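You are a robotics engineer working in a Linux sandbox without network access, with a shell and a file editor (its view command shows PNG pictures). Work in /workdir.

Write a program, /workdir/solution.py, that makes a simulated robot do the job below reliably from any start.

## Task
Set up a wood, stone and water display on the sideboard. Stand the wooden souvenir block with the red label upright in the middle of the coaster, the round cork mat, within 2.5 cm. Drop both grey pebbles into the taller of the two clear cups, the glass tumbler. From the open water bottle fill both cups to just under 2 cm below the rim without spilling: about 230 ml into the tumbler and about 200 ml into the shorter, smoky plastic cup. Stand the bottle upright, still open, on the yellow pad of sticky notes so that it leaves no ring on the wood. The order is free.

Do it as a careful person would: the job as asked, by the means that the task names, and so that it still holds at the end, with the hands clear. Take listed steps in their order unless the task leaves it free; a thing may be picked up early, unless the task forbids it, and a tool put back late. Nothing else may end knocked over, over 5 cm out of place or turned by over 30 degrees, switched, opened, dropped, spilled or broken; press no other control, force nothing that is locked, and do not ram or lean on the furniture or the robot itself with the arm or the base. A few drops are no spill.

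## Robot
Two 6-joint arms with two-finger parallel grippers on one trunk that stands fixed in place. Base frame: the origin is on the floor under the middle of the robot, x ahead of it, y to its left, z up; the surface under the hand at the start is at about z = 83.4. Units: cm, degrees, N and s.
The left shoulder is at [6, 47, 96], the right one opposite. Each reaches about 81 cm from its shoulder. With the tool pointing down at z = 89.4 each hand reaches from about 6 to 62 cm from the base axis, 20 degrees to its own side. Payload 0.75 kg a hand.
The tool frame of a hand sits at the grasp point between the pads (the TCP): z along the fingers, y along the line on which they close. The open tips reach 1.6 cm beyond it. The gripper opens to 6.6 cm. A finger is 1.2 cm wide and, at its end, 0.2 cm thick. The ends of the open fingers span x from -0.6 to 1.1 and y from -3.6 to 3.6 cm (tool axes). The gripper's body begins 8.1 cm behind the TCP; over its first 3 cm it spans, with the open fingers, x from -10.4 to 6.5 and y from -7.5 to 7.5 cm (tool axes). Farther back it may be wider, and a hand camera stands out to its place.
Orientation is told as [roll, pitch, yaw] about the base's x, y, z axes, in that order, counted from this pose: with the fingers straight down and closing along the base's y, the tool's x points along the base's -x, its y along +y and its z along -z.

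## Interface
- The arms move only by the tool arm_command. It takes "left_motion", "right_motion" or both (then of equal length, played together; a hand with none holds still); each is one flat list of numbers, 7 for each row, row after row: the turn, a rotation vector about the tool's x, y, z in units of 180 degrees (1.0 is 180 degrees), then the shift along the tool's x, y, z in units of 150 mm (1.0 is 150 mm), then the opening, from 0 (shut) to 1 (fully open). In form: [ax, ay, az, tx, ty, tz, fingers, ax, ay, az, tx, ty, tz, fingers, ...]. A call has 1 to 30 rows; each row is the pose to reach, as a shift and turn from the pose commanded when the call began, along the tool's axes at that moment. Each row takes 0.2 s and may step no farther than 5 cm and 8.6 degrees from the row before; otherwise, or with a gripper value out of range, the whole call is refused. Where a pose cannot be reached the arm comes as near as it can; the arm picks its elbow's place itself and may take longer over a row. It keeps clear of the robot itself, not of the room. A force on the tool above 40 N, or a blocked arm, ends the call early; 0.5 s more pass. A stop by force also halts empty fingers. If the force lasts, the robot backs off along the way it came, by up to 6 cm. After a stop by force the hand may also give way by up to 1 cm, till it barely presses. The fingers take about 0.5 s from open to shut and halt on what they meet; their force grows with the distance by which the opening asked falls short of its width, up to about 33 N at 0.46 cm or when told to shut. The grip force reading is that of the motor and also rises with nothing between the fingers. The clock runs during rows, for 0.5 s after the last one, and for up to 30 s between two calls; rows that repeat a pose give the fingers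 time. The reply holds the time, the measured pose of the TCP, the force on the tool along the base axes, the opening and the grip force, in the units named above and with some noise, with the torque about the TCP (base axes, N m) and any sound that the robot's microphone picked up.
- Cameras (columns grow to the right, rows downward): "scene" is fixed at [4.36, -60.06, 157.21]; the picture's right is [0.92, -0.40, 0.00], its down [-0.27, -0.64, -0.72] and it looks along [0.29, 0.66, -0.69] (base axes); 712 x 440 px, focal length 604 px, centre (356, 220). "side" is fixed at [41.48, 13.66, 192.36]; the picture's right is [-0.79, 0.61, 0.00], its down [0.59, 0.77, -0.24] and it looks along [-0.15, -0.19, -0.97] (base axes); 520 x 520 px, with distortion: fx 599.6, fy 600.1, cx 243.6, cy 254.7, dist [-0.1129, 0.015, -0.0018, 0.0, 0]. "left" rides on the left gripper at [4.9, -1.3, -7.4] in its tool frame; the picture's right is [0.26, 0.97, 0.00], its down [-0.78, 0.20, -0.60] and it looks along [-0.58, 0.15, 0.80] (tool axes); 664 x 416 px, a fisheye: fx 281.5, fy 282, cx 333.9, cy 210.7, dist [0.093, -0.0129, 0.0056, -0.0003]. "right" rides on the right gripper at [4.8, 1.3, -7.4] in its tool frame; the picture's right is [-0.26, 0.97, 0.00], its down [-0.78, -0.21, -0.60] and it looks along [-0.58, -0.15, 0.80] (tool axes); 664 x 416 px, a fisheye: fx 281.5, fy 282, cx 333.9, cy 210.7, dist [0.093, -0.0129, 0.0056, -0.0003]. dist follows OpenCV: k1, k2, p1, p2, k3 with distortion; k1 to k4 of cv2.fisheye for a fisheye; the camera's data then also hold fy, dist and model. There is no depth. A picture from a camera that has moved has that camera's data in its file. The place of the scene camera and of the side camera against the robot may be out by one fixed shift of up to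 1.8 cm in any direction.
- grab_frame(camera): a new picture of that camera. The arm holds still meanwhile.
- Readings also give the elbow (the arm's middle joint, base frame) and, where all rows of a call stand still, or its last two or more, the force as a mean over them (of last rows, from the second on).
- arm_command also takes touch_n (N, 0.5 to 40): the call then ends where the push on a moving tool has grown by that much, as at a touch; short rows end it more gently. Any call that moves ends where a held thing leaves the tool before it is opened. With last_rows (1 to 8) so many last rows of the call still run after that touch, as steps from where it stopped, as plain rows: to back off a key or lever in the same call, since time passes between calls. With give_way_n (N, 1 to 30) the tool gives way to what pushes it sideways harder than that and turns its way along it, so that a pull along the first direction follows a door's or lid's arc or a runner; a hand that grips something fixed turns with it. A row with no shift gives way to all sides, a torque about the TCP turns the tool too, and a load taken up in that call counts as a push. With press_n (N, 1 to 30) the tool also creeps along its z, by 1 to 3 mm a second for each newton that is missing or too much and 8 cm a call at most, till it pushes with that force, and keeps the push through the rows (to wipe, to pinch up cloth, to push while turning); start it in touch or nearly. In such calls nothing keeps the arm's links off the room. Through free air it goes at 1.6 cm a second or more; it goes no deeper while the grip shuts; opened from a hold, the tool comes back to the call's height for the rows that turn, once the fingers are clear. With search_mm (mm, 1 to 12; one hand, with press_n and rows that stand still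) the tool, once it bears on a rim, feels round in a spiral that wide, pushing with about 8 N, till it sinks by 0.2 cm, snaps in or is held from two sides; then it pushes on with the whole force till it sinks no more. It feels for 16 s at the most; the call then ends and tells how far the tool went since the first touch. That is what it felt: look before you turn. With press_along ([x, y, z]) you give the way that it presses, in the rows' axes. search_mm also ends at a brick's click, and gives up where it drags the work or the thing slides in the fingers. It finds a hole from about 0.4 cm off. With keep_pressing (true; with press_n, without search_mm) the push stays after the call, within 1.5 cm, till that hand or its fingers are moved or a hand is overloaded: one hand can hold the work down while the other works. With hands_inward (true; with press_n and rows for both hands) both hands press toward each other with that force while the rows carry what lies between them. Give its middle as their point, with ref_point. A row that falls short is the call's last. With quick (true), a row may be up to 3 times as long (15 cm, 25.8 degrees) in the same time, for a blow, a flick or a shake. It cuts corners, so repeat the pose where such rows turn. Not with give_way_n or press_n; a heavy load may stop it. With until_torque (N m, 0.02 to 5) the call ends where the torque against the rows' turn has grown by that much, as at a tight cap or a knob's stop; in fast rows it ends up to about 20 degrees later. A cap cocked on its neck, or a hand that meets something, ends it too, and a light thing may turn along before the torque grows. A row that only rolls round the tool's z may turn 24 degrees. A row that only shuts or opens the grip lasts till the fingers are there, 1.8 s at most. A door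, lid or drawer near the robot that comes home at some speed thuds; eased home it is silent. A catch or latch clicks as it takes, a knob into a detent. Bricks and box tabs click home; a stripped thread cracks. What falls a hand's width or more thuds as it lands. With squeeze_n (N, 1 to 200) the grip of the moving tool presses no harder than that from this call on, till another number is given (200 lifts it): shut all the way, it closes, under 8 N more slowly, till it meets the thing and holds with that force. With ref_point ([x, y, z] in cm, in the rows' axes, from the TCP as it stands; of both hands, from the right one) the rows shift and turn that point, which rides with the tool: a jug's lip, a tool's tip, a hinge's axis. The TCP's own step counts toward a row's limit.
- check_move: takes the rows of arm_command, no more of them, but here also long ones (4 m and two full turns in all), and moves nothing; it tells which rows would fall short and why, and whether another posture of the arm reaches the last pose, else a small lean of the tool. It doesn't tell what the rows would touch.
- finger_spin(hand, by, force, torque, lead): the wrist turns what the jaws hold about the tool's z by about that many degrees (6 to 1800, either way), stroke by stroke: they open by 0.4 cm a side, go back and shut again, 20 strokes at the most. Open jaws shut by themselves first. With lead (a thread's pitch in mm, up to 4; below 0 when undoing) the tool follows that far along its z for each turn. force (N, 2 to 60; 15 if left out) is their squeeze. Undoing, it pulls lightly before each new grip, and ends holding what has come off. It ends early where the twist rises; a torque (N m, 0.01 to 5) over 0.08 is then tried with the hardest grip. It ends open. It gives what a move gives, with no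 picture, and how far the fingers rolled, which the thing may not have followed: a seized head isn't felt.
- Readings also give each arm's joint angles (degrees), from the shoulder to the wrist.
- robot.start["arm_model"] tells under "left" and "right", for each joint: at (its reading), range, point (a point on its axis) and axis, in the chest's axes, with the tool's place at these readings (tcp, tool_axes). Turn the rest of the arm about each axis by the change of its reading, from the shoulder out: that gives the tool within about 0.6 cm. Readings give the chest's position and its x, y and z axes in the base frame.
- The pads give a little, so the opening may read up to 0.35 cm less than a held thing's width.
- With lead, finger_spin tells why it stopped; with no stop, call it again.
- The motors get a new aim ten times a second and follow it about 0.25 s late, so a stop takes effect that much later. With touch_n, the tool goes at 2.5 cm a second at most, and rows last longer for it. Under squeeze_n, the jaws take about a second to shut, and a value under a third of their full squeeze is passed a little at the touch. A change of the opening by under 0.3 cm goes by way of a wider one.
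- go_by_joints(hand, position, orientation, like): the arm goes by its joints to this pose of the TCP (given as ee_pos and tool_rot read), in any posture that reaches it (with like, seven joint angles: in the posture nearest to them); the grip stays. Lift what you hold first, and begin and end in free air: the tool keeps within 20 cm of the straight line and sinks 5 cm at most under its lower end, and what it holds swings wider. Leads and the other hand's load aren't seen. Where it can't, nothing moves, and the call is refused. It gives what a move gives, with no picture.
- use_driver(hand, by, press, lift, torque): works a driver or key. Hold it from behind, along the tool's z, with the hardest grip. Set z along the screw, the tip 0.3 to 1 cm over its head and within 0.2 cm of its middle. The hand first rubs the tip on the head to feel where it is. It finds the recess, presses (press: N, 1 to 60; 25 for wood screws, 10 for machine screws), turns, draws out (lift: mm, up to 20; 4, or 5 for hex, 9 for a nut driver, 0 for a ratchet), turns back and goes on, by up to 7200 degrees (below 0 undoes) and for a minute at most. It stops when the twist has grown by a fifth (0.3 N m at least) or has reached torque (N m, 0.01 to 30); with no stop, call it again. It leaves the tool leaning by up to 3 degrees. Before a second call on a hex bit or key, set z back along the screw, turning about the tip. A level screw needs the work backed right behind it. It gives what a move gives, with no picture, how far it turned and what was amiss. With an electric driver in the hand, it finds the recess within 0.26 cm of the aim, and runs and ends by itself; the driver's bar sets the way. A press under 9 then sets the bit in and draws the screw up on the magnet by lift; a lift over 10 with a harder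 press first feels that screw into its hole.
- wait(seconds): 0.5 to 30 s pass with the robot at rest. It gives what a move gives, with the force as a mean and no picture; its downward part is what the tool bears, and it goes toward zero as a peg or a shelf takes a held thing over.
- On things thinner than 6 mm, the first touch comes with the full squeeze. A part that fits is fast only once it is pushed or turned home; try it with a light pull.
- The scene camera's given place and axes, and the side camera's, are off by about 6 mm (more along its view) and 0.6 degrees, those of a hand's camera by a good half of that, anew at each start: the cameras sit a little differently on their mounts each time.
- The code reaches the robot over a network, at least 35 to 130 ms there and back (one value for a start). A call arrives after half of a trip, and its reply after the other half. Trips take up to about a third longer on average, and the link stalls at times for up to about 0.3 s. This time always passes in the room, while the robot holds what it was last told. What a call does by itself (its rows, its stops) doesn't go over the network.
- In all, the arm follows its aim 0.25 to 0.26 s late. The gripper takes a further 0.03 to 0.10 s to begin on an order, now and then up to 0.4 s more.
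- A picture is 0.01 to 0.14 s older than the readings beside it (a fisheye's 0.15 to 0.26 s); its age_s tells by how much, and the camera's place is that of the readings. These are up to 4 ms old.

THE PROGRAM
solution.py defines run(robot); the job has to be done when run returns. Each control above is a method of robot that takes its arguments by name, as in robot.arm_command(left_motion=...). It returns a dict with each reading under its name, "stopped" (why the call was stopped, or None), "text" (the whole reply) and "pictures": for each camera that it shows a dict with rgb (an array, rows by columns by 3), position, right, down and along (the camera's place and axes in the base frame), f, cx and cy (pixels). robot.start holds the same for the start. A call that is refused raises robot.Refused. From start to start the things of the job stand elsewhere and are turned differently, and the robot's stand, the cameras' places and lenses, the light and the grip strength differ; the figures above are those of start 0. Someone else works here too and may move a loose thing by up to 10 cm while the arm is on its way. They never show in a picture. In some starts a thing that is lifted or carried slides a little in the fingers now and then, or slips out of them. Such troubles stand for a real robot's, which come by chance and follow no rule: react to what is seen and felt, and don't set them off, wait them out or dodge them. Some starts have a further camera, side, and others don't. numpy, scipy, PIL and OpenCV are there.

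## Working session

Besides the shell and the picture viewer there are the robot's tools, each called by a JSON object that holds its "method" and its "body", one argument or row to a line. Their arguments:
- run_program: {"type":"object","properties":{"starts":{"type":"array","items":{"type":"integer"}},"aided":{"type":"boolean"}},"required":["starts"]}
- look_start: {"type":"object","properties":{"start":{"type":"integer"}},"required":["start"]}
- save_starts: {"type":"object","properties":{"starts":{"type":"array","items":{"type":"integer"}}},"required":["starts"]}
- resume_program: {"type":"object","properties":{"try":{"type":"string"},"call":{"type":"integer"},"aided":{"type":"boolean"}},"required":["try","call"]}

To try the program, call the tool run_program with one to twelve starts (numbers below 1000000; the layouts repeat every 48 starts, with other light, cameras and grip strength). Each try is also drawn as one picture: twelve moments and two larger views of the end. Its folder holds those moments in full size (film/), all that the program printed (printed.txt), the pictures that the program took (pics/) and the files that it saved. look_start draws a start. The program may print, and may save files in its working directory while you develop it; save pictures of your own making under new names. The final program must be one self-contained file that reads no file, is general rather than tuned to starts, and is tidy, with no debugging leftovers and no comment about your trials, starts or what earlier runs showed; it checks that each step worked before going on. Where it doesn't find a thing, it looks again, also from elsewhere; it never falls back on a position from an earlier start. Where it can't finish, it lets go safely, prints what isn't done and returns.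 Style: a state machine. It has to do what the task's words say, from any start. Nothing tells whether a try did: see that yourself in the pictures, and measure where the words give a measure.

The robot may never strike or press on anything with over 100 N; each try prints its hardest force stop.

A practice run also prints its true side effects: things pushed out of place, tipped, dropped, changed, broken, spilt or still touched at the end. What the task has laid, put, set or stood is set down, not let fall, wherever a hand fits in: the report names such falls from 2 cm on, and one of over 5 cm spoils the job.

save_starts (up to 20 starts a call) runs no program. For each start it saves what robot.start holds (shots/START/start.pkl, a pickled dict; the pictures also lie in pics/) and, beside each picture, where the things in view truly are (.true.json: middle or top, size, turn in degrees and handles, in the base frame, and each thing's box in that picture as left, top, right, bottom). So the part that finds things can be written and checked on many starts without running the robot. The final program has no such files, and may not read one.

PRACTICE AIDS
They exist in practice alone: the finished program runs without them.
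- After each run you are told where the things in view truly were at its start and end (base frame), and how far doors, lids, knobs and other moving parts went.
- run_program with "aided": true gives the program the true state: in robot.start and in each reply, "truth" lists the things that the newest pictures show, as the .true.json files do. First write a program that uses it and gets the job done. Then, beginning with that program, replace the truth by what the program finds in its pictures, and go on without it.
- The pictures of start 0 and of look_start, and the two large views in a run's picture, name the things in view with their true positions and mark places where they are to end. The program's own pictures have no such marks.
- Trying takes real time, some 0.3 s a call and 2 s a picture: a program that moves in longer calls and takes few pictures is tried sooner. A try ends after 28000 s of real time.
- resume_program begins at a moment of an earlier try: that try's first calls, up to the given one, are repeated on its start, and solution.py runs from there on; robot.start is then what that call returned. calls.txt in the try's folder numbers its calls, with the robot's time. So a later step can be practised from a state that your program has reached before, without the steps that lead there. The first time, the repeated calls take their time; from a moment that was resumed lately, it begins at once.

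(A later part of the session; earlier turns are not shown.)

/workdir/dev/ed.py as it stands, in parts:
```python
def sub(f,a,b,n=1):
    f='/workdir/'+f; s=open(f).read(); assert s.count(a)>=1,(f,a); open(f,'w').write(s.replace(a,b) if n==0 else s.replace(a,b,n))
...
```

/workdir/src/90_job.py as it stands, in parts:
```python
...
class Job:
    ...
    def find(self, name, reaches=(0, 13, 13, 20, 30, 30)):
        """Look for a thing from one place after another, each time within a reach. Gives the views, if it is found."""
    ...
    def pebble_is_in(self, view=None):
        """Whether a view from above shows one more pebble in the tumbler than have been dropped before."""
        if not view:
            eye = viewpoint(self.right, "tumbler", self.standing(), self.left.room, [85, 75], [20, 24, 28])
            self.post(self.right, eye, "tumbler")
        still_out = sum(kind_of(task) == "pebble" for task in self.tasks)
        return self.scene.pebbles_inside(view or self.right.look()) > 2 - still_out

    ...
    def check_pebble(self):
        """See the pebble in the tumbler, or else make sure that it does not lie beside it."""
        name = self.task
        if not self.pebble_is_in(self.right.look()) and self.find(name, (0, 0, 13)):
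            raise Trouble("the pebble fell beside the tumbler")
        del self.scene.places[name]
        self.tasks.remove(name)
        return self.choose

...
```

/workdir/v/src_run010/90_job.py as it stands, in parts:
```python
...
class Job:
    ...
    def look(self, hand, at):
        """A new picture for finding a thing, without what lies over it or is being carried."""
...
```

View /workdir/v/a.png

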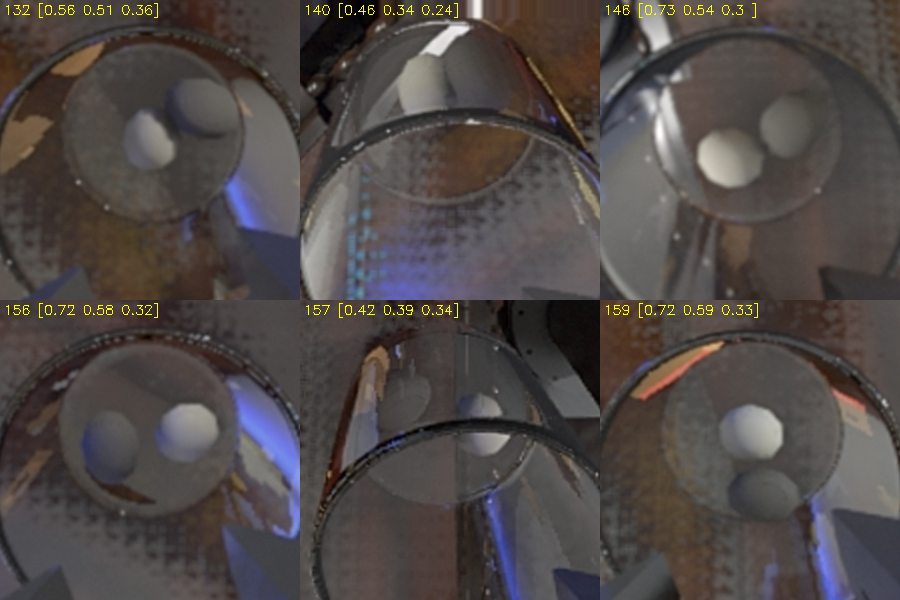

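```bash
cd /workdir && cat > /tmp/e.py <<'E'
exec(open('/workdir/dev/ed.py').read())
sub('src/90_job.py','''        if not self.pebble_is_in(self.right.look()) and self.find(name, (0, 0, 13)):''',
'''        if not (self.pebble_is_in(self.right.look()) or self.pebble_is_in()) and self.find(name, (0, 0, 13)):''')
E
python /tmp/e.py; awk 'length>120{print FILENAME":"FNR": "length}' src/*.py; cat src/10_view.py src/20_arm.py src/30_calib.py
```

```text
src/40_shapes.py:112: 121
src/40_shapes.py:180: 129
src/40_shapes.py:181: 136
src/40_shapes.py:182: 134
src/40_shapes.py:184: 178
src/50_plan.py:52: 123
src/55_scene.py:36: 125
src/55_scene.py:58: 133
src/55_scene.py:75: 123
src/70_choose.py:74: 121
src/70_choose.py:97: 125
src/70_choose.py:148: 127
src/70_choose.py:171: 121
src/90_job.py:163: 124
src/90_job.py:306: 125
src/90_job.py:364: 121
# ---------------------------------------------------------------- pictures

def sample(image, uv):
    """Bilinear samples of an image at pixels of any array shape; zero outside."""
    flat = np.asarray(uv, np.float32).reshape(-1, 2)
    count = len(flat)
    flat = np.concatenate([flat, np.zeros((-count % 1024, 2), np.float32)]).reshape(-1, 1024, 2)
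    out = cv2.remap(image, flat, None, cv2.INTER_LINEAR)
    return out.reshape((-1,) + image.shape[2:])[:count].reshape(np.shape(uv)[:-1] + image.shape[2:])


class Camera:
    """A hand's fisheye camera at a place, with its axes as the columns of a matrix."""

    def __init__(self, picture):
        self.place = np.array(picture["position"], float)
        self.axes = turn(turn_of(np.array([picture[k] for k in ("right", "down", "along")], float).T))
        self.focal = np.array([picture["f"], picture.get("fy", picture["f"])], float)
        self.centre = np.array([picture["cx"], picture["cy"]], float)
        self.dist = [float(k) for k in picture["dist"][:4]]
        self.size = picture["rgb"].shape[:2]

    def posed(self, place, axes):
        other = copy.copy(self)
        other.place, other.axes = place, axes
        return other

    def _stretch(self, angle):
        k, a2 = self.dist, angle * angle
        return 1 + a2 * (k[0] + a2 * (k[1] + a2 * (k[2] + a2 * k[3])))

    def pixels(self, points):
        local = (np.asarray(points) - self.place) @ self.axes
        radius = np.hypot(local[..., 0], local[..., 1]) + 1e-9
        angle = np.minimum(np.arctan2(radius, local[..., 2]), 1.6)
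        return local[..., :2] * (angle * self._stretch(angle) / radius)[..., None] * self.focal + self.centre

    def rays(self, uv):
        m = (np.asarray(uv, float) - self.centre) / self.focal
        radius = np.hypot(m[..., 0], m[..., 1]) + 1e-9
        angle = radius
        for _ in range(8):
            angle = radius / self._stretch(angle)
        return np.concatenate([m * (np.sin(angle) / radius)[..., None], np.cos(angle)[..., None]], -1) @ self.axes.T

    def ground(self, uv, height=0.0):
        """Where pixels meet the level plane at a height over the sideboard."""
        ray = self.rays(uv)
        return self.place + ray * ((TABLE + height - self.place[2]) / np.minimum(ray[..., 2], -1e-3))[..., None]

    def carried(self, place, axes):
        """This camera, given in a tool's frame, with the tool at a pose."""
        return self.posed(place + axes @ self.place, axes @ self.axes)

    def outline(self, points, tangents):
        """Pixels and picture normals of points on curves."""
        uv = self.pixels(points)
        along = unit(self.pixels(points + 0.05 * tangents) - uv)
        return uv, np.stack([-along[..., 1], along[..., 0]], -1)


def log_colours(rgb):
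    """The picture's logarithm, whose differences hardly depend on the light."""
    return np.log(rgb.astype(np.float32) + 14.0)


def edge_tensor(log):
    """Products of the colour gradients, with the grey ones counting most."""
    log = cv2.GaussianBlur(log, (0, 0), 0.7)
    grey = log.mean(2, keepdims=True)
    log = grey + 0.6 * (log - grey)
    gx, gy = cv2.Scharr(log, -1, 1, 0, scale=1 / 32), cv2.Scharr(log, -1, 0, 1, scale=1 / 32)
    return np.dstack([(gx * gx).mean(2), (gx * gy).mean(2), (gy * gy).mean(2)])


def edge_strength(tensor, uv, normals):
    """How fast the picture changes along the normals."""
    t = sample(tensor, uv)
    nx, ny = normals[..., 0], normals[..., 1]
    return np.sqrt(np.maximum(t[..., 0] * nx * nx + 2 * t[..., 1] * nx * ny + t[..., 2] * ny * ny, 0))


def edge_field(tensor, spread, floor):
    """The edges' directions as doubled-angle vectors of length up to one."""
    t = cv2.GaussianBlur(tensor, (0, 0), spread)
    energy = t[..., 0] + t[..., 2] + floor ** 2
    return np.dstack([(t[..., 0] - t[..., 2]) / energy, 2 * t[..., 1] / energy])


def edge_agreement(field, uv, normals):
    """From -1 to 1: how well the picture's edges run along an outline. Texture gives about 0."""
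    f = sample(field, uv)
    nx, ny = normals[..., 0], normals[..., 1]
    return f[..., 0] * (nx * nx - ny * ny) + f[..., 1] * 2 * nx * ny


def grid(*axes):
    return np.stack(np.meshgrid(*axes, indexing="ij"), -1).reshape(-1, len(axes))


def span(reach, step):
    count = int(round(reach / step))
    return np.arange(-count, count + 1) * step


# A finger's corners in tool axes; y counts from its pad.
FINGER_EDGES = (
    [(2.14, 2.04, -3.64), (0.82, 0.15, 1.92)],
    [(0.82, 0.0, 1.92), (0.17, -0.1, 1.39), (-2.44, 0.61, -5.05)],
    [(-1.6, 0.66, -5.33), (0.41, 0.06, -0.21), (1.15, 0.5, -4.2), (1.9, 0.64, -4.95)],
    [(1.8, 0.64, -5.42), (-1.6, 0.66, -5.33)],
)
FINGER_SOLIDS = (
    [(0.82, 0.0, 1.92), (0.82, 0.2, 1.92), (0.17, -0.1, 1.39), (2.14, 2.04, -3.64), (1.83, 0.62, -3.49),
     (-2.44, 0.61, -5.05), (-2.4, 0.61, -5.6), (-2.4, 2.4, -5.6)],
    [(x, y, z) for y in (0.62, 2.5) for x, z in
     ((1.9, -3.55), (2.5, -4.1), (2.72, -4.8), (2.55, -5.4), (2.0, -5.75), (-1.7, -5.75))],
    [(x, y, z) for y in (0.62, 2.5) for x in (-1.7, 2.0) for z in (-5.7, -8.0)],
)


def at_opening(points, side, opening):
    return (np.asarray(points, float) + [-0.05, opening / 2, -0.22]) * [1, side, 1]


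def finger_mask(mount, opening, margin):
    """Where a hand's camera sees past its own fingers and inside the lens's circle."""
    mask = np.zeros(mount.size, np.uint8)
    cv2.circle(mask, tuple(int(c) for c in mount.centre), 338, 1, -1)
    for side in (-1, 1):
        for solid in FINGER_SOLIDS:
            corners = at_opening(solid, side, opening)
            share = np.linspace(0, 1, 7)[:, None, None, None]
            chords = (corners[:, None] * share + corners[None] * (1 - share)).reshape(-1, 3)
            cv2.fillConvexPoly(mask, cv2.convexHull(np.round(mount.pixels(chords)).astype(np.int32)), 0)
    mask[:2] = mask[-2:] = mask[:, :2] = mask[:, -2:] = 0
    return cv2.erode(mask, cv2.getStructuringElement(cv2.MORPH_ELLIPSE, (2 * margin + 1,) * 2))


def calibrate_mount(mount, rgb):
    """The camera's true place on the hand, from where it shows the open fingers."""
    tensor = edge_tensor(log_colours(rgb))
    points, tangents = joined(*[polyline(at_opening(edge, side, FULL_OPENING), 0.25)
                                for edge in FINGER_EDGES for side in (-1, 1)])
    field = edge_field(tensor, 2.5, 0.02)
    shifts = grid(*[span(0.72, 0.08)] * 3)
    _, normals = mount.outline(points, tangents)
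    best = shifts[np.argmax(edge_agreement(field, mount.pixels(points - shifts[:, None]), normals).mean(1))]
    for step in (0.03, 0.01):
        shifts = best + grid(*[span(4 * step, step)] * 3)
        strength = edge_strength(tensor, mount.pixels(points - shifts[:, None]), normals)
        best = shifts[np.argmax(np.sqrt(strength).mean(1))]
    return mount.posed(mount.place + best, mount.axes)


# ---------------------------------------------------------------- the arms' kinematics

JOINT_RANGES = np.radians([[-175, 175], [-104, 70], [2, 178], [-175, 175], [-105, 126], [-175, 175]])
UPPER_ARM, ELBOW_OFFSET, FOREARM, WRIST_TO_TCP = 30.0, 5.95, 30.0, 19.97
SHOULDERS = {"left": np.array([6.0, 47.0, 96.0]), "right": np.array([6.0, -47.0, 96.0])}
JOINT_SIGNS = {"left": np.array([-1, 1, 1, -1, 1, -1]), "right": np.ones(6)}


def about(axis, angles):
    """Rotation matrices about the base's y (1) or z (2) axis, for angles of any array shape."""
    a, b = (axis + 1) % 3, (axis + 2) % 3
    matrix = np.zeros(np.shape(angles) + (3, 3))
    matrix[..., axis, axis] = 1
    matrix[..., a, a] = matrix[..., b, b] = np.cos(angles)
    matrix[..., b, a] = np.sin(angles)
    matrix[..., a, b] = -np.sin(angles)
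    return matrix


def forward(side, joints):
    """The TCP, the tool's axes and the elbow for joint angles."""
    q = np.moveaxis(joints * JOINT_SIGNS[side], -1, 0)
    upper = about(2, q[0]) @ about(1, q[1])
    elbow = SHOULDERS[side] + upper @ [ELBOW_OFFSET, 0, UPPER_ARM]
    fore = upper @ about(1, q[2])
    axes = fore @ about(2, q[3]) @ about(1, q[4]) @ about(2, q[5])
    return elbow + FOREARM * fore[..., 2] + WRIST_TO_TCP * axes[..., 2], axes, elbow


def spare_of(joints):
    """The degrees that a posture spares to the joints' ends, and to where the wrist stands right over the shoulder."""
    shoulder, elbow = joints[..., 1], joints[..., 2]
    outward = ELBOW_OFFSET * np.cos(shoulder) + UPPER_ARM * np.sin(shoulder) + FOREARM * np.sin(shoulder + elbow)
    ends = np.minimum(joints - JOINT_RANGES[:, 0], JOINT_RANGES[:, 1] - joints).min(-1)
    return np.minimum(np.degrees(ends), 3.0 * (outward - 5.0))


def inverse(side, place, axes, bend):
    """Joint angles for tool poses with the wrist bent one way (1) or the other (-1), and the degrees they spare."""
    wrist = place - WRIST_TO_TCP * axes[..., 2] - SHOULDERS[side]
    upper, lean = np.hypot(ELBOW_OFFSET, UPPER_ARM), np.arctan2(ELBOW_OFFSET, UPPER_ARM)
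    cosine = ((wrist ** 2).sum(-1) - upper ** 2 - FOREARM ** 2) / (2 * upper * FOREARM)
    knee = np.arccos(np.clip(cosine, -1, 1))
    q1 = np.arctan2(wrist[..., 1], wrist[..., 0])
    q2 = (np.arctan2(np.hypot(wrist[..., 0], wrist[..., 1]), wrist[..., 2]) - lean
          - np.arctan2(FOREARM * np.sin(knee), upper + FOREARM * np.cos(knee)))
    hand = np.swapaxes(about(2, q1) @ about(1, q2 + knee + lean), -1, -2) @ axes
    joints = np.stack([q1, q2, knee + lean, np.arctan2(bend * hand[..., 1, 2], bend * hand[..., 0, 2]),
                       bend * np.arccos(np.clip(hand[..., 2, 2], -1, 1)),
                       np.arctan2(bend * hand[..., 2, 1], -bend * hand[..., 2, 0])], -1) * JOINT_SIGNS[side]
    spare_reach = 4.0 * (upper + FOREARM - 0.5 - np.linalg.norm(wrist, axis=-1))
    return joints, np.minimum(np.minimum(spare_of(joints), spare_reach), np.degrees(np.abs(joints[..., 4]) - 0.15))


# ---------------------------------------------------------------- views and the arms' calibration

class View:
    """A picture of a hand's camera, with the joint angles at which it was taken."""

    def __init__(self, side, joints, mount, rgb, mask):
        self.side, self.joints, self.mount, self.rgb, self.mask = side, joints, mount, rgb, mask
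        self.tensor = edge_tensor(log_colours(rgb)) * mask[..., None]
        self.colours = cv2.GaussianBlur(log_colours(rgb), (0, 0), 1.2)
        grey = cv2.GaussianBlur(log_colours(rgb.mean(2)), (0, 0), 0.6)
        self.grey = np.clip((grey - np.log(14.0)) * 86, 0, 255).astype(np.uint8)
        self.fields = {}
        self.locate(np.zeros(6))

    def locate(self, offsets):
        self.tcp, self.tool, _ = forward(self.side, self.joints + offsets)
        self.camera = self.mount.carried(self.tcp, self.tool)

    def field(self, spread):
        if spread not in self.fields:
            self.fields[spread] = edge_field(self.tensor, spread, 0.012) * self.mask[..., None]
        return self.fields[spread]

    def shows(self, uv):
        return sample(self.mask, uv) > 0

    def within(self, origin, axes):
        """This view as if a frame at this pose lay on the sideboard at x = y = 0."""
        other = copy.copy(self)
        other.camera = self.camera.posed(TABLE * UP + (self.camera.place - origin) @ axes, axes.T @ self.camera.axes)
        return other

    def hiding(self, name, origin, axes):
        """This view without the part that a thing at a pose covers."""
        other = copy.copy(self)
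        other.mask = self.mask.copy()
        for x, y, half_x, half_y, radius, bottom, top in SOLIDS[name]:
            corners = np.array(level_corners(half_x, half_y, 0))[:, None] + dots(radius + 0.3, 0) + [x, y, 0]
            skin = corners.reshape(-1, 1, 3) + np.linspace(max(bottom, 0), top, 6)[:, None] * UP
            skin = origin + skin.reshape(-1, 3) @ axes.T
            skin = skin[(skin - self.camera.place) @ self.camera.axes[:, 2] > 0]
            if len(skin):
                cv2.fillConvexPoly(other.mask, cv2.convexHull(self.camera.pixels(skin).astype(np.int32)), 0)
        return other

    def features(self):
        """Rays in the camera's axes and descriptors of the picture's distinct spots."""
        sift = cv2.SIFT_create(1500, 3, 0.015, 10)
        spots, looks = sift.detectAndCompute(self.grey, cv2.erode(self.mask, None, iterations=2))
        if len(spots) < 2:
            return np.zeros((2, 3)), np.zeros((2, 128))
        rays = self.camera.rays([spot.pt for spot in spots]) @ self.camera.axes
        return rays, np.sqrt(looks / looks.sum(1, keepdims=True))


def ray_gaps(place_a, rays_a, place_b, rays_b):
    """The angle by which two cameras' rays miss each other."""
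    base = unit(place_b - place_a)
    levers = np.sqrt((np.cross(rays_a, base) ** 2 + np.cross(rays_b, base) ** 2).sum(-1))
    return (np.cross(rays_a, rays_b) * base).sum(-1) / (levers + 1e-9)


def matched_rays(views):
    """Spots that two views share: the views' numbers and the rays in their cameras' axes."""
    features, found = [view.features() for view in views], []
    for i, j in itertools.combinations(range(len(views)), 2):
        a, b = views[i].camera, views[j].camera
        if not 4 < np.linalg.norm(a.place - b.place) < 36:
            continue
        unlike = np.sqrt(np.maximum(2 - 2 * features[i][1] @ features[j][1].T, 0))
        partner, nearest = unlike.argmin(1), np.partition(unlike, 1, axis=1)
        good = (nearest[:, 0] < 0.8 * nearest[:, 1]) & (unlike.argmin(0)[partner] == np.arange(len(partner)))
        rays_a, rays_b = features[i][0][good], features[j][0][partner[good]]
        world_a, world_b = rays_a @ a.axes.T, rays_b @ b.axes.T
        good = (np.abs(ray_gaps(a.place, world_a, b.place, world_b)) < 0.1) & ((rays_a * rays_b).sum(1) < 0.998)
        found.append((np.full(good.sum(), i), np.full(good.sum(), j), rays_a[good], rays_b[good]))
    return [np.concatenate(column) for column in zip(*found)]


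def calibrate_arms(views):
    """Each arm's true joint angles less its readings, from the spots that its views share. Places the views too."""
    first, second, rays_a, rays_b = matched_rays(views)
    offset_doubt = np.radians([1.0, 1.0, 1.0, 2.0, 2.0, 2.5])
    nudge_doubt = np.r_[np.radians([0.4] * 3), [0.2] * 3]
    sides = np.array([view.side for view in views])
    joints = np.array([view.joints for view in views])
    mount_places = np.array([view.mount.place for view in views])
    mount_axes = np.array([view.mount.axes for view in views])

    def cameras(x):
        tcp, tool = np.zeros((len(views), 3)), np.zeros((len(views), 3, 3))
        for side, offsets in zip(SHOULDERS, x[:12].reshape(2, 6) * offset_doubt):
            tcp[sides == side], tool[sides == side], _ = forward(side, joints[sides == side] + offsets)
        nudges = x[12:].reshape(-1, 6) * nudge_doubt
        tool = turn(nudges[:, :3]) @ tool
        return tcp + nudges[:, 3:] + np.einsum("nij,nj->ni", tool, mount_places), tool @ mount_axes

    def misfit(x, noise):
        places, axes = cameras(x)
        gaps = ray_gaps(places[first], np.einsum("nij,nj->ni", axes[first], rays_a),
                        places[second], np.einsum("nij,nj->ni", axes[second], rays_b)) / noise
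        return np.r_[0.7 * gaps / np.sqrt(1 + gaps ** 2 / 4), x]

    x = np.zeros(12 + 6 * len(views))
    for noise in (0.02, 0.008, 0.003, 0.002):
        x = least_squares(misfit, x, args=(noise,), max_nfev=12).x
    offsets = dict(zip(SHOULDERS, x[:12].reshape(2, 6) * offset_doubt))
    for view, place, axes in zip(views, *cameras(x)):
        view.locate(offsets[view.side])
        view.camera = view.camera.posed(place, axes)
    return offsets
```

```bash
cd /workdir && cat src/50_plan.py src/80_water.py
```

```text
# ---------------------------------------------------------------- obstacles and routes

class Trouble(Exception):
    """A step did not work as it should."""


def prism(x=0.0, y=0.0, half_x=0.0, half_y=0.0, radius=0.0, top=0.0, bottom=-99.0):
    """An upright solid over a rectangle that is widened by a radius."""
    return [x, y, half_x, half_y, radius, bottom, top]


SOLIDS = {
    "coaster": [prism(radius=5.0, top=COASTER_HEIGHT)],
    "pad": [prism(half_x=3.8, half_y=3.8, top=PAD_HEIGHT)],
    "lid": [prism(radius=1.6, top=1.3)],
    "pebble": [prism(radius=1.3, top=PEBBLE_HEIGHT)],
    "block": [prism(half_x=2.5, half_y=5.0, top=4.0), prism(y=0.9, half_y=2.0, radius=0.5, bottom=4.0, top=8.6),
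              prism(y=HEADSTOCK_Y, half_y=2.3, radius=0.6, bottom=4.0, top=12.5)],
    "tumbler": [prism(radius=4.0, top=TUMBLER_RIM[0])],
    "cup": [prism(radius=3.8, top=CUP_RIM[0])],
    "bottle": [prism(radius=3.2, top=15.0), prism(radius=2.6, bottom=10.0, top=17.5),
               prism(radius=1.8, bottom=10.0, top=BOTTLE_HEIGHT)],
    "trophy": [prism(radius=3.0, top=3.5), prism(radius=2.0, top=19.4)],
    # The chest, its knobs, the lens and the body of the camera on it, and the room of the ship beside it.
    "chest": [prism(half_x=6.9, half_y=11.2, top=12.6), prism(x=-7.4, half_y=3.0, radius=1.1, top=10.0),
              prism(x=-4.0, y=-5.4, half_x=3.9, half_y=3.6, top=20.0),
              prism(x=0.5, y=-4.4, half_x=3.5, half_y=6.5, top=22.7),
              prism(y=26.0, half_x=7.0, half_y=12.0, top=41.0), prism(y=48.0, half_x=12.6, half_y=24.0, top=41.0)],
    # The wall behind the sideboard's back edge, and the picture that hangs on it.
    "wall": [prism(x=51.0, half_x=50.0, half_y=200.0, top=200.0),
             prism(x=47.0, half_x=50.0, half_y=200.0, bottom=32.0, top=200.0)],
    "lamp": [prism(x=4.0, half_x=7.0, radius=1.5, top=200.0)],
}

# Balls (x, y, z, radius in tool axes) that fill a held thing, in its own frame.
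BOTTLE_BALLS = np.array([(0, 0, 3.2, 3.2), (0, 0, 6.5, 3.3), (0, 0, 10, 3.3), (0, 0, 13.2, 3.2), (0, 0, 16.2, 2.3),
                         (0, 0, 18.3, 1.6), (0, 0, 20.1, 1.6)] + [(*p[:2], 1.0, 1.0) for p in dots(2.3, 0, 8)])
BLOCK_BALLS = np.array([(x, y, z, 1.1) for x in (-1.6, 1.6) for y in (-4.1, 0, 4.1) for z in (1.1, 3.0)]
                       + [(0, HEADSTOCK_Y + y, 10.5, 2.0) for y in (-1.3, 1.3)] + [(0, 0.9, 6.3, 2.4)])
NO_BALLS = np.zeros((0, 4))
LOAD_BALLS = {"bottle": BOTTLE_BALLS, "block": BLOCK_BALLS}


def placed_balls(name, origin, axes):
    balls = LOAD_BALLS.get(name, NO_BALLS)
    return np.c_[origin + balls[:, :3] @ axes.T, balls[:, 3]]


def gripper_balls(side, opening):
    """Balls in tool axes that fill a hand: the two fingertips first."""
    fingers = [(x, way * (opening / 2 + y), z, r) for x, y, z, r in
               ((0.45, 0.2, 1.0, 0.7), (0.3, 0.6, -0.8, 1.1), (0, 1.2, -3.0, 1.7), (0, 1.5, -5.6, 2.4)) for way in (-1, 1)]
    rail = [(x, y, -9.1, 1.7) for x in (-1.3, 1.3) for y in (-6.0, -3.0, 0, 3.0, 6.0)]
    lens = 1.3 if side == "right" else -1.3
    rest = [(-8.7, 0, -11.5, 3.0), (-4.5, 0, -11.5, 2.5), (4.7, lens, -8.8, 2.2),
            (0, 0, -13.0, 3.6), (0, 0, -16.5, 3.6), (0, 0, -WRIST_TO_TCP, 4.0)]
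    return np.array(fingers + rail + rest)


class Body:
    """An arm with its hand and load as balls. Fingertips and load may come down to the sideboard."""

    def __init__(self, side, opening, load=NO_BALLS):
        hand = gripper_balls(side, opening)
        self.side, self.balls = side, np.vstack([hand, load])
        self.shares = np.linspace(0.15, 1, 7)[:, None]
        self.radii = np.r_[self.balls[:, 3], np.linspace(3.8, 5.5, 7), [5.0] * 3]
        self.leeway = np.zeros(len(self.radii))
        self.leeway[:4], self.leeway[len(hand):len(self.balls)] = 3.0, 1.0

    def centres(self, joints):
        tcp, axes, elbow = forward(self.side, joints)
        hand = tcp[..., None, :] + self.balls[:, :3] @ np.swapaxes(axes, -1, -2)
        wrist, elbow = (tcp - WRIST_TO_TCP * axes[..., 2])[..., None, :], elbow[..., None, :]
        upper = elbow + (SHOULDERS[self.side] - elbow) * np.array([[0.25], [0.5], [0.75]])
        return np.concatenate([hand, wrist + (elbow - wrist) * self.shares, upper], -2)

    def room(self, joints):
        """The balls that the arm fills at one posture or at several."""
        centres = self.centres(joints)
        return np.c_[centres.reshape(-1, 3), np.resize(self.radii, centres.shape[:-1]).ravel()]


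class Obstacles:
    """The known things as solids, and balls that stand for the other arm. A vague thing may be anywhere near."""

    def __init__(self, places, balls=NO_BALLS, vague=None):
        self.solids, self.balls = [], balls
        self.front = places["wall"][0] - TABLE_DEPTH if "wall" in places else 0.0
        for name, (x, y, yaw) in places.items():
            cos, sin = np.cos(yaw), np.sin(yaw)
            for dx, dy, half_x, half_y, radius, bottom, top in SOLIDS[kind_of(name)]:
                self.solids.append((x + cos * dx - sin * dy, y + sin * dx + cos * dy, cos, sin, half_x, half_y,
                                    radius + 10.0 * (name == vague), bottom, top))

    def distance(self, points):
        x, y, z = np.moveaxis(np.asarray(points - TABLE * UP, np.float32), -1, 0).copy()
        nearest = np.full(x.shape, 99.0, np.float32)
        for cx, cy, cos, sin, half_x, half_y, radius, bottom, top in np.array(self.solids, np.float32):
            u = np.abs((x - cx) * cos + (y - cy) * sin) - half_x
            v = np.abs((y - cy) * cos - (x - cx) * sin) - half_y
            flat = np.hypot(np.maximum(u, 0), np.maximum(v, 0)) + np.minimum(np.maximum(u, v), 0) - radius
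            upright = np.maximum(z - top, bottom - z)
            nearest = np.minimum(nearest, np.hypot(np.maximum(flat, 0), np.maximum(upright, 0))
                                 + np.minimum(np.maximum(flat, upright), 0))
        for bx, by, bz, radius in np.array(self.balls - [0, 0, TABLE, 0], np.float32):
            nearest = np.minimum(nearest, np.sqrt((x - bx) ** 2 + (y - by) ** 2 + (z - bz) ** 2) - radius)
        return nearest

    def gap(self, body, joints):
        """How far an arm stays from everything."""
        centres = body.centres(joints)
        return (np.minimum(self.distance(centres), centres[..., 2] - TABLE + body.leeway) - body.radii).min(-1)

    def exposure(self, points, load):
        """How bad it would be to lose a load at these points: worse high up and near the sideboard's front edge.

        A pebble bounces and rolls, the farther the longer its fall.
        """
        height = points[..., 2] - TABLE
        scatter = 4.0 if load in LOAD_BALLS else 1.8 * np.clip(height - 2.0, 2.0, 11.0)
        return 0.05 * np.maximum(height - 12, 0) + 0.3 * np.clip(self.front + scatter - points[..., 0], 0, 2 * scatter)


def kind_of(name):
    return name.split()[0]


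def strain(gap, spare, wanted=3.0):
    """What a pose costs by being near to things or to the arm's limits; over 100 where it will not do."""
    return (np.maximum(wanted - gap, 0) ** 2 + 30 * np.maximum(0.8 - gap, 0) + 100 * (gap < 0.1)
            + np.maximum(14 - spare, 0) ** 2 / 25 + np.clip(8 - spare, 0, 6) ** 2 / 3 + 1000 * (spare < 2))


def jumps(joints):
    """Whether a joint would have to swing round between poses that follow each other."""
    return (np.abs(np.diff(joints, axis=-2)) > 1.3).any((-1, -2))


def rate(body, obstacles, places, axes, bend):
    """Joint angles and cost of candidates, each a row of tool poses."""
    joints, spare = inverse(body.side, places, np.broadcast_to(axes, places.shape + (3,)), bend)
    costs = np.full(len(joints), 2000.0)
    fine = (spare.min(1) >= 2) & ~jumps(joints)
    if fine.any():
        each = strain(obstacles.gap(body, joints[fine]), spare[fine])
        costs[fine] = 0.7 * each.max(1) + 0.3 * each.mean(1)
    return joints, costs


class Route:
    """Finds a short and clear way between two states, which solve turns into joint angles and spare degrees."""

    def __init__(self, body, obstacles, ends, solve, jitter, load=None):
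        self.body, self.obstacles, self.ends, self.solve = body, obstacles, np.array(ends), solve
        self.jitter, self.load, self.wanted_gap = jitter, load, 3.5 if load else 5.0
        joints, spare = solve(self.ends)
        self.least_gap, self.least_spare = min(*obstacles.gap(body, joints), 0.8) - 0.25, min(*spare, 1.0) - 1

    def judge(self, corners, steps):
        """Cost, joint angles and gaps of ways through rows of corners. A way that will not do costs infinitely."""
        share = (np.arange(steps) / steps)[:, None]
        legs = corners[:, :-1, None] + np.diff(corners, axis=1)[:, :, None] * share
        joints, spare = self.solve(np.concatenate([legs.reshape(len(legs), -1, legs.shape[-1]), corners[:, -1:]], 1))
        tcp, gap = forward(self.body.side, joints)[0], self.obstacles.gap(self.body, joints)
        length = np.linalg.norm(np.diff(tcp, axis=1), axis=2) + 8 * np.linalg.norm(np.diff(joints, axis=1), axis=2)
        toll = 0.3 * np.minimum(strain(gap, spare, self.wanted_gap), 200)
        if self.load:
            toll += self.obstacles.exposure(tcp, self.load)
        fine = (gap.min(1) >= self.least_gap) & (spare.min(1) >= self.least_spare) & ~jumps(joints)
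        return np.where(fine, (length * (1 + (toll[:, 1:] + toll[:, :-1]) / 2)).sum(1), np.inf), joints, gap

    def rough(self, scale):
        """The corners of the cheapest way through a net of random states, if there is one."""
        start, goal = self.ends
        draws = start + (goal - start) * (CHANCE.uniform(size=(600, 1)) + CHANCE.normal(0, 0.12, (600, len(start))))
        draws += CHANCE.normal(size=draws.shape) * self.jitter * scale
        joints, spare = self.solve(draws)
        nodes = np.vstack([self.ends, draws[(spare > 4) & (self.obstacles.gap(self.body, joints) > 1.5)][:44]])
        pairs = np.array(list(itertools.combinations(range(len(nodes)), 2)))
        costs = np.zeros((len(nodes), len(nodes)))
        costs[tuple(pairs.T)] = self.judge(nodes[pairs], 12)[0] + 3
        previous, way = dijkstra(costs, directed=False, indices=1, return_predecessors=True)[1], [0]
        while way[-1] > 1 or len(way) == 1:
            way.append(previous[way[-1]])
        return nodes[way] if way[-1] == 1 else None

    def polished(self, corners):
        while len(corners) < 4:
            corners = np.insert(corners, 1, corners[:2].mean(0), axis=0)
        for scale in (0.6, 0.4, 0.25, 0.15):
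            draws = CHANCE.normal(size=(90, *corners.shape)) + CHANCE.normal(size=(90, 1, corners.shape[1]))
            draws[0] = draws[:, 0] = draws[:, -1] = 0
            ways = corners + 0.7 * scale * draws * self.jitter
            corners = ways[np.argmin(self.judge(ways, 12)[0])]
        return corners

    def path(self):
        cost, joints, gap = self.judge(self.ends[None], 90)
        if cost[0] < np.inf and gap.min() >= self.wanted_gap and not self.load:
            return joints[0]
        for scale in (1.0, 1.8, 1.4, 2.6, 2.0):
            corners = self.rough(scale)
            if corners is not None:
                cost, joints, _ = self.judge(self.polished(corners)[None], 30)
                if cost[0] < np.inf:
                    return joints[0]
        raise Trouble(f"no clear way for the {self.body.side} arm")
# ---------------------------------------------------------------- water

# Each cup's inside: the height and radius of its bottom and of its rim.
INSIDES = {"tumbler": ((1.35, 3.38), (TUMBLER_RIM[0], 3.72)), "cup": ((0.4, 3.35), (CUP_RIM[0], 3.65))}
FREEBOARD, MENISCUS, PAUSE_SHORT = 1.85, 0.25, 42.0
TILT_RANGE = (40, 121)
# Shallow water cannot be told from a cup's bottom, so it scores between a clear ring and none.
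SHALLOW_SCORE, NOISE_SCORE = 0.27, 0.16


def inner_radius(name, heights):
    return np.interp(heights, *zip(*INSIDES[name]))


def volume_at(name, level):
    (bottom, low), high = INSIDES[name][0], inner_radius(name, level)
    return np.pi * (level - bottom) * (low * low + low * high + high * high) / 3


def level_of(name, volume):
    heights = np.linspace(INSIDES[name][0][0], INSIDES[name][1][0], 50)
    return np.interp(volume, volume_at(name, heights), heights)


def head_table():
    """How high the water stands over the bottle's lip, by degrees of tilt (rows) and ml of content (columns)."""
    cells = grid(span(3.0, 0.2), span(3.0, 0.2), np.arange(0.3, BOTTLE_HEIGHT, 0.2))
    cells = cells[np.hypot(cells[:, 0], cells[:, 1]) < np.interp(cells[:, 2], [13.3, 19.3], [3.08, 1.1])]
    along, across = cells[:, 2] - BOTTLE_HEIGHT, cells[:, 0] - 1.1
    return np.array([np.sort(along * np.cos(tilt) - across * np.sin(tilt))[::125]
                     for tilt in np.radians(np.arange(*TILT_RANGE))], np.float32)


class Water:
    """Many guesses at how the bottle empties into the cups, weighed by the levels that the pictures show.

    A guess has the bottle's content, the error of its tilt, the ease of its outflow and what each cup has got.
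    """

    def __init__(self, count=4000):
        self.heads, self.chance, self.count = head_table(), np.random.default_rng(0), count
        self.content = self.chance.uniform(470, self.heads.shape[1] - 1, count)
        self.bias = self.scatter(1.0)
        self.ease = 25 * np.exp(self.chance.normal(0, 0.25, count))
        self.poured = {name: np.zeros(count) for name in INSIDES}

    def scatter(self, size):
        """Mostly small changes, and a few large ones."""
        return size * self.chance.standard_t(3, self.count).clip(-8, 8)

    def doubt_tilt(self):
        self.bias = 0.5 * self.bias + self.scatter(1.2)

    def flows(self, tilt):
        rows = np.clip(tilt + self.bias, TILT_RANGE[0], TILT_RANGE[1] - 1) - TILT_RANGE[0]
        columns = np.clip(self.content, 0, self.heads.shape[1] - 1)
        return self.ease * np.maximum(sample(self.heads, np.c_[columns, rows]), 0) ** 1.5

    def run(self, name, tilts, seconds):
        """Let time pass, toward the end of which the tilt goes from one value to another."""
        ramp = seconds - 0.25 - np.array([0.25 + abs(tilts[1] - tilts[0]) / 35, 0])
        for moment in np.arange(0.05, seconds, 0.1):
            out = np.minimum(0.1 * self.flows(np.interp(moment, ramp, tilts)), self.content)
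            self.content -= out
            self.poured[name] += out

    def weigh(self, name, levels, scores, calm):
        """Keep the guesses whose level a picture bears out.

        A calm surface tells more than a ruffled one, which may not show at all.
        """
        more = np.maximum(self.scatter(6.0 if calm else 2.5), -self.poured[name])
        scores = np.maximum(scores, NOISE_SCORE if calm else SHALLOW_SCORE)
        borne_out = np.interp(level_of(name, self.poured[name] + more), levels, scores)
        weights = np.exp((24 if calm else 14) * borne_out)
        kept = self.chance.choice(self.count, self.count, p=weights / weights.sum())
        self.poured = {cup: (poured + more * (cup == name))[kept] for cup, poured in self.poured.items()}
        self.content = np.maximum(self.content - more, 0)[kept]
        self.bias = self.bias[kept] + self.scatter(0.25)
        self.ease = self.ease[kept] * np.exp(self.scatter(0.04))

    def running(self, name):
        """Whether enough may have run into a cup to be seen."""
        return np.quantile(self.poured[name], 0.85) > 20

    def missing(self, name, sureness=0.5):
        """So many ml at least, with some sureness, a cup lacks to its mark."""
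        return volume_at(name, RIMS[name][0] - FREEBOARD) - float(np.quantile(self.poured[name], sureness))

    def tilt_for(self, flow):
        """The least tilt at which about so many ml a second would run."""
        tilts = np.arange(POUR_TILTS[0], POUR_TILTS[-1], 0.25)
        flows = np.array([self.flows(tilt)[:400].mean() for tilt in tilts])
        return float(tilts[np.argmax(flows >= flow)] if flows.max() >= flow else tilts[-1])


class Gauge:
    """Reads a cup's level in the pictures of a camera that stands still: a ring that is there, is new and has moved."""

    def __init__(self, name, view, origin, axes):
        camera = view.within(origin, axes).camera
        self.levels = np.arange(INSIDES[name][0][0] - 0.3, RIMS[name][0] - 0.6, 0.05)
        points, tangents = circle(1.0, 0.0, 90)
        radii, heights = inner_radius(name, self.levels)[:, None, None] - MENISCUS, self.levels[:, None, None]
        rings, self.normals = camera.outline(points * radii + (TABLE + heights) * UP, tangents)
        rim, across = camera.outline(points * (RIMS[name][1] - 0.08) + (TABLE + RIMS[name][0]) * UP, tangents)
        shifts = grid(span(3, 0.25), span(3, 0.25))
        at_rim = edge_agreement(view.field(1.0), rim + shifts[:, None], across).mean(1)
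        self.rings = rings + shifts[np.argmax(at_rim - 0.005 * (shifts ** 2).sum(1))]
        self.view, self.middle = view, origin + RIMS[name][0] / 2 * UP
        around = self.rings.mean((0, 1)) + grid(span(70, 0.93), span(70, 0.93))
        self.marks = around[np.argsort(-np.linalg.norm(sample(view.field(1.0), around), axis=1))[:3000]]
        self.first = self.last = log_colours(view.rgb)

    def past(self, room):
        """Where the camera sees past an arm's balls."""
        camera, mask = self.view.camera, self.view.mask.copy()
        for ball, distance in zip(room, np.linalg.norm(room[:, :3] - camera.place, axis=1)):
            if distance < np.linalg.norm(self.middle - camera.place):
                radius = camera.focal[0] * (ball[3] + 0.3) / distance
                cv2.circle(mask, camera.pixels(ball[:3]).astype(int).tolist(), int(radius), 0, -1)
        return mask

    def steadied(self, view, mask):
        """A picture, laid on the first one: the watching arm creeps, by about what its readings tell."""
        told = view.camera.pixels(self.middle) - self.view.camera.pixels(self.middle)
        shifts, marks = grid(span(2.5, 0.25), span(2.5, 0.25)), self.marks[sample(mask, self.marks) > 0]
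        alike = sample(view.field(1.0), marks + told + shifts[:, None]) * sample(self.view.field(1.0), marks)
        x, y = told + shifts[np.argmax(alike.sum((1, 2)) / (len(marks) + 1) - 0.002 * (shifts ** 2).sum(1))]
        return cv2.warpAffine(view.rgb, np.array([[1, 0, -x], [0, 1, -y]]), mask.shape[::-1], flags=cv2.INTER_CUBIC)

    def scores(self, view, room):
        """How well a picture bears out each level. What the pouring arm hides counts neither way."""
        mask = self.past(room)
        now = log_colours(self.steadied(view, mask))
        fields = [edge_field(edge_tensor(now - earlier), 1.0, 0.008) for earlier in (0.0, self.first, self.last)]
        self.last = now
        agreement = edge_agreement(np.average(fields, 0, (2, 1, 1)).astype(np.float32), self.rings, self.normals)
        scores = np.where(sample(mask, self.rings) > 0, agreement, SHALLOW_SCORE).mean(1)
        return np.where(self.levels > self.levels[0] + 1.0, scores, SHALLOW_SCORE)
```

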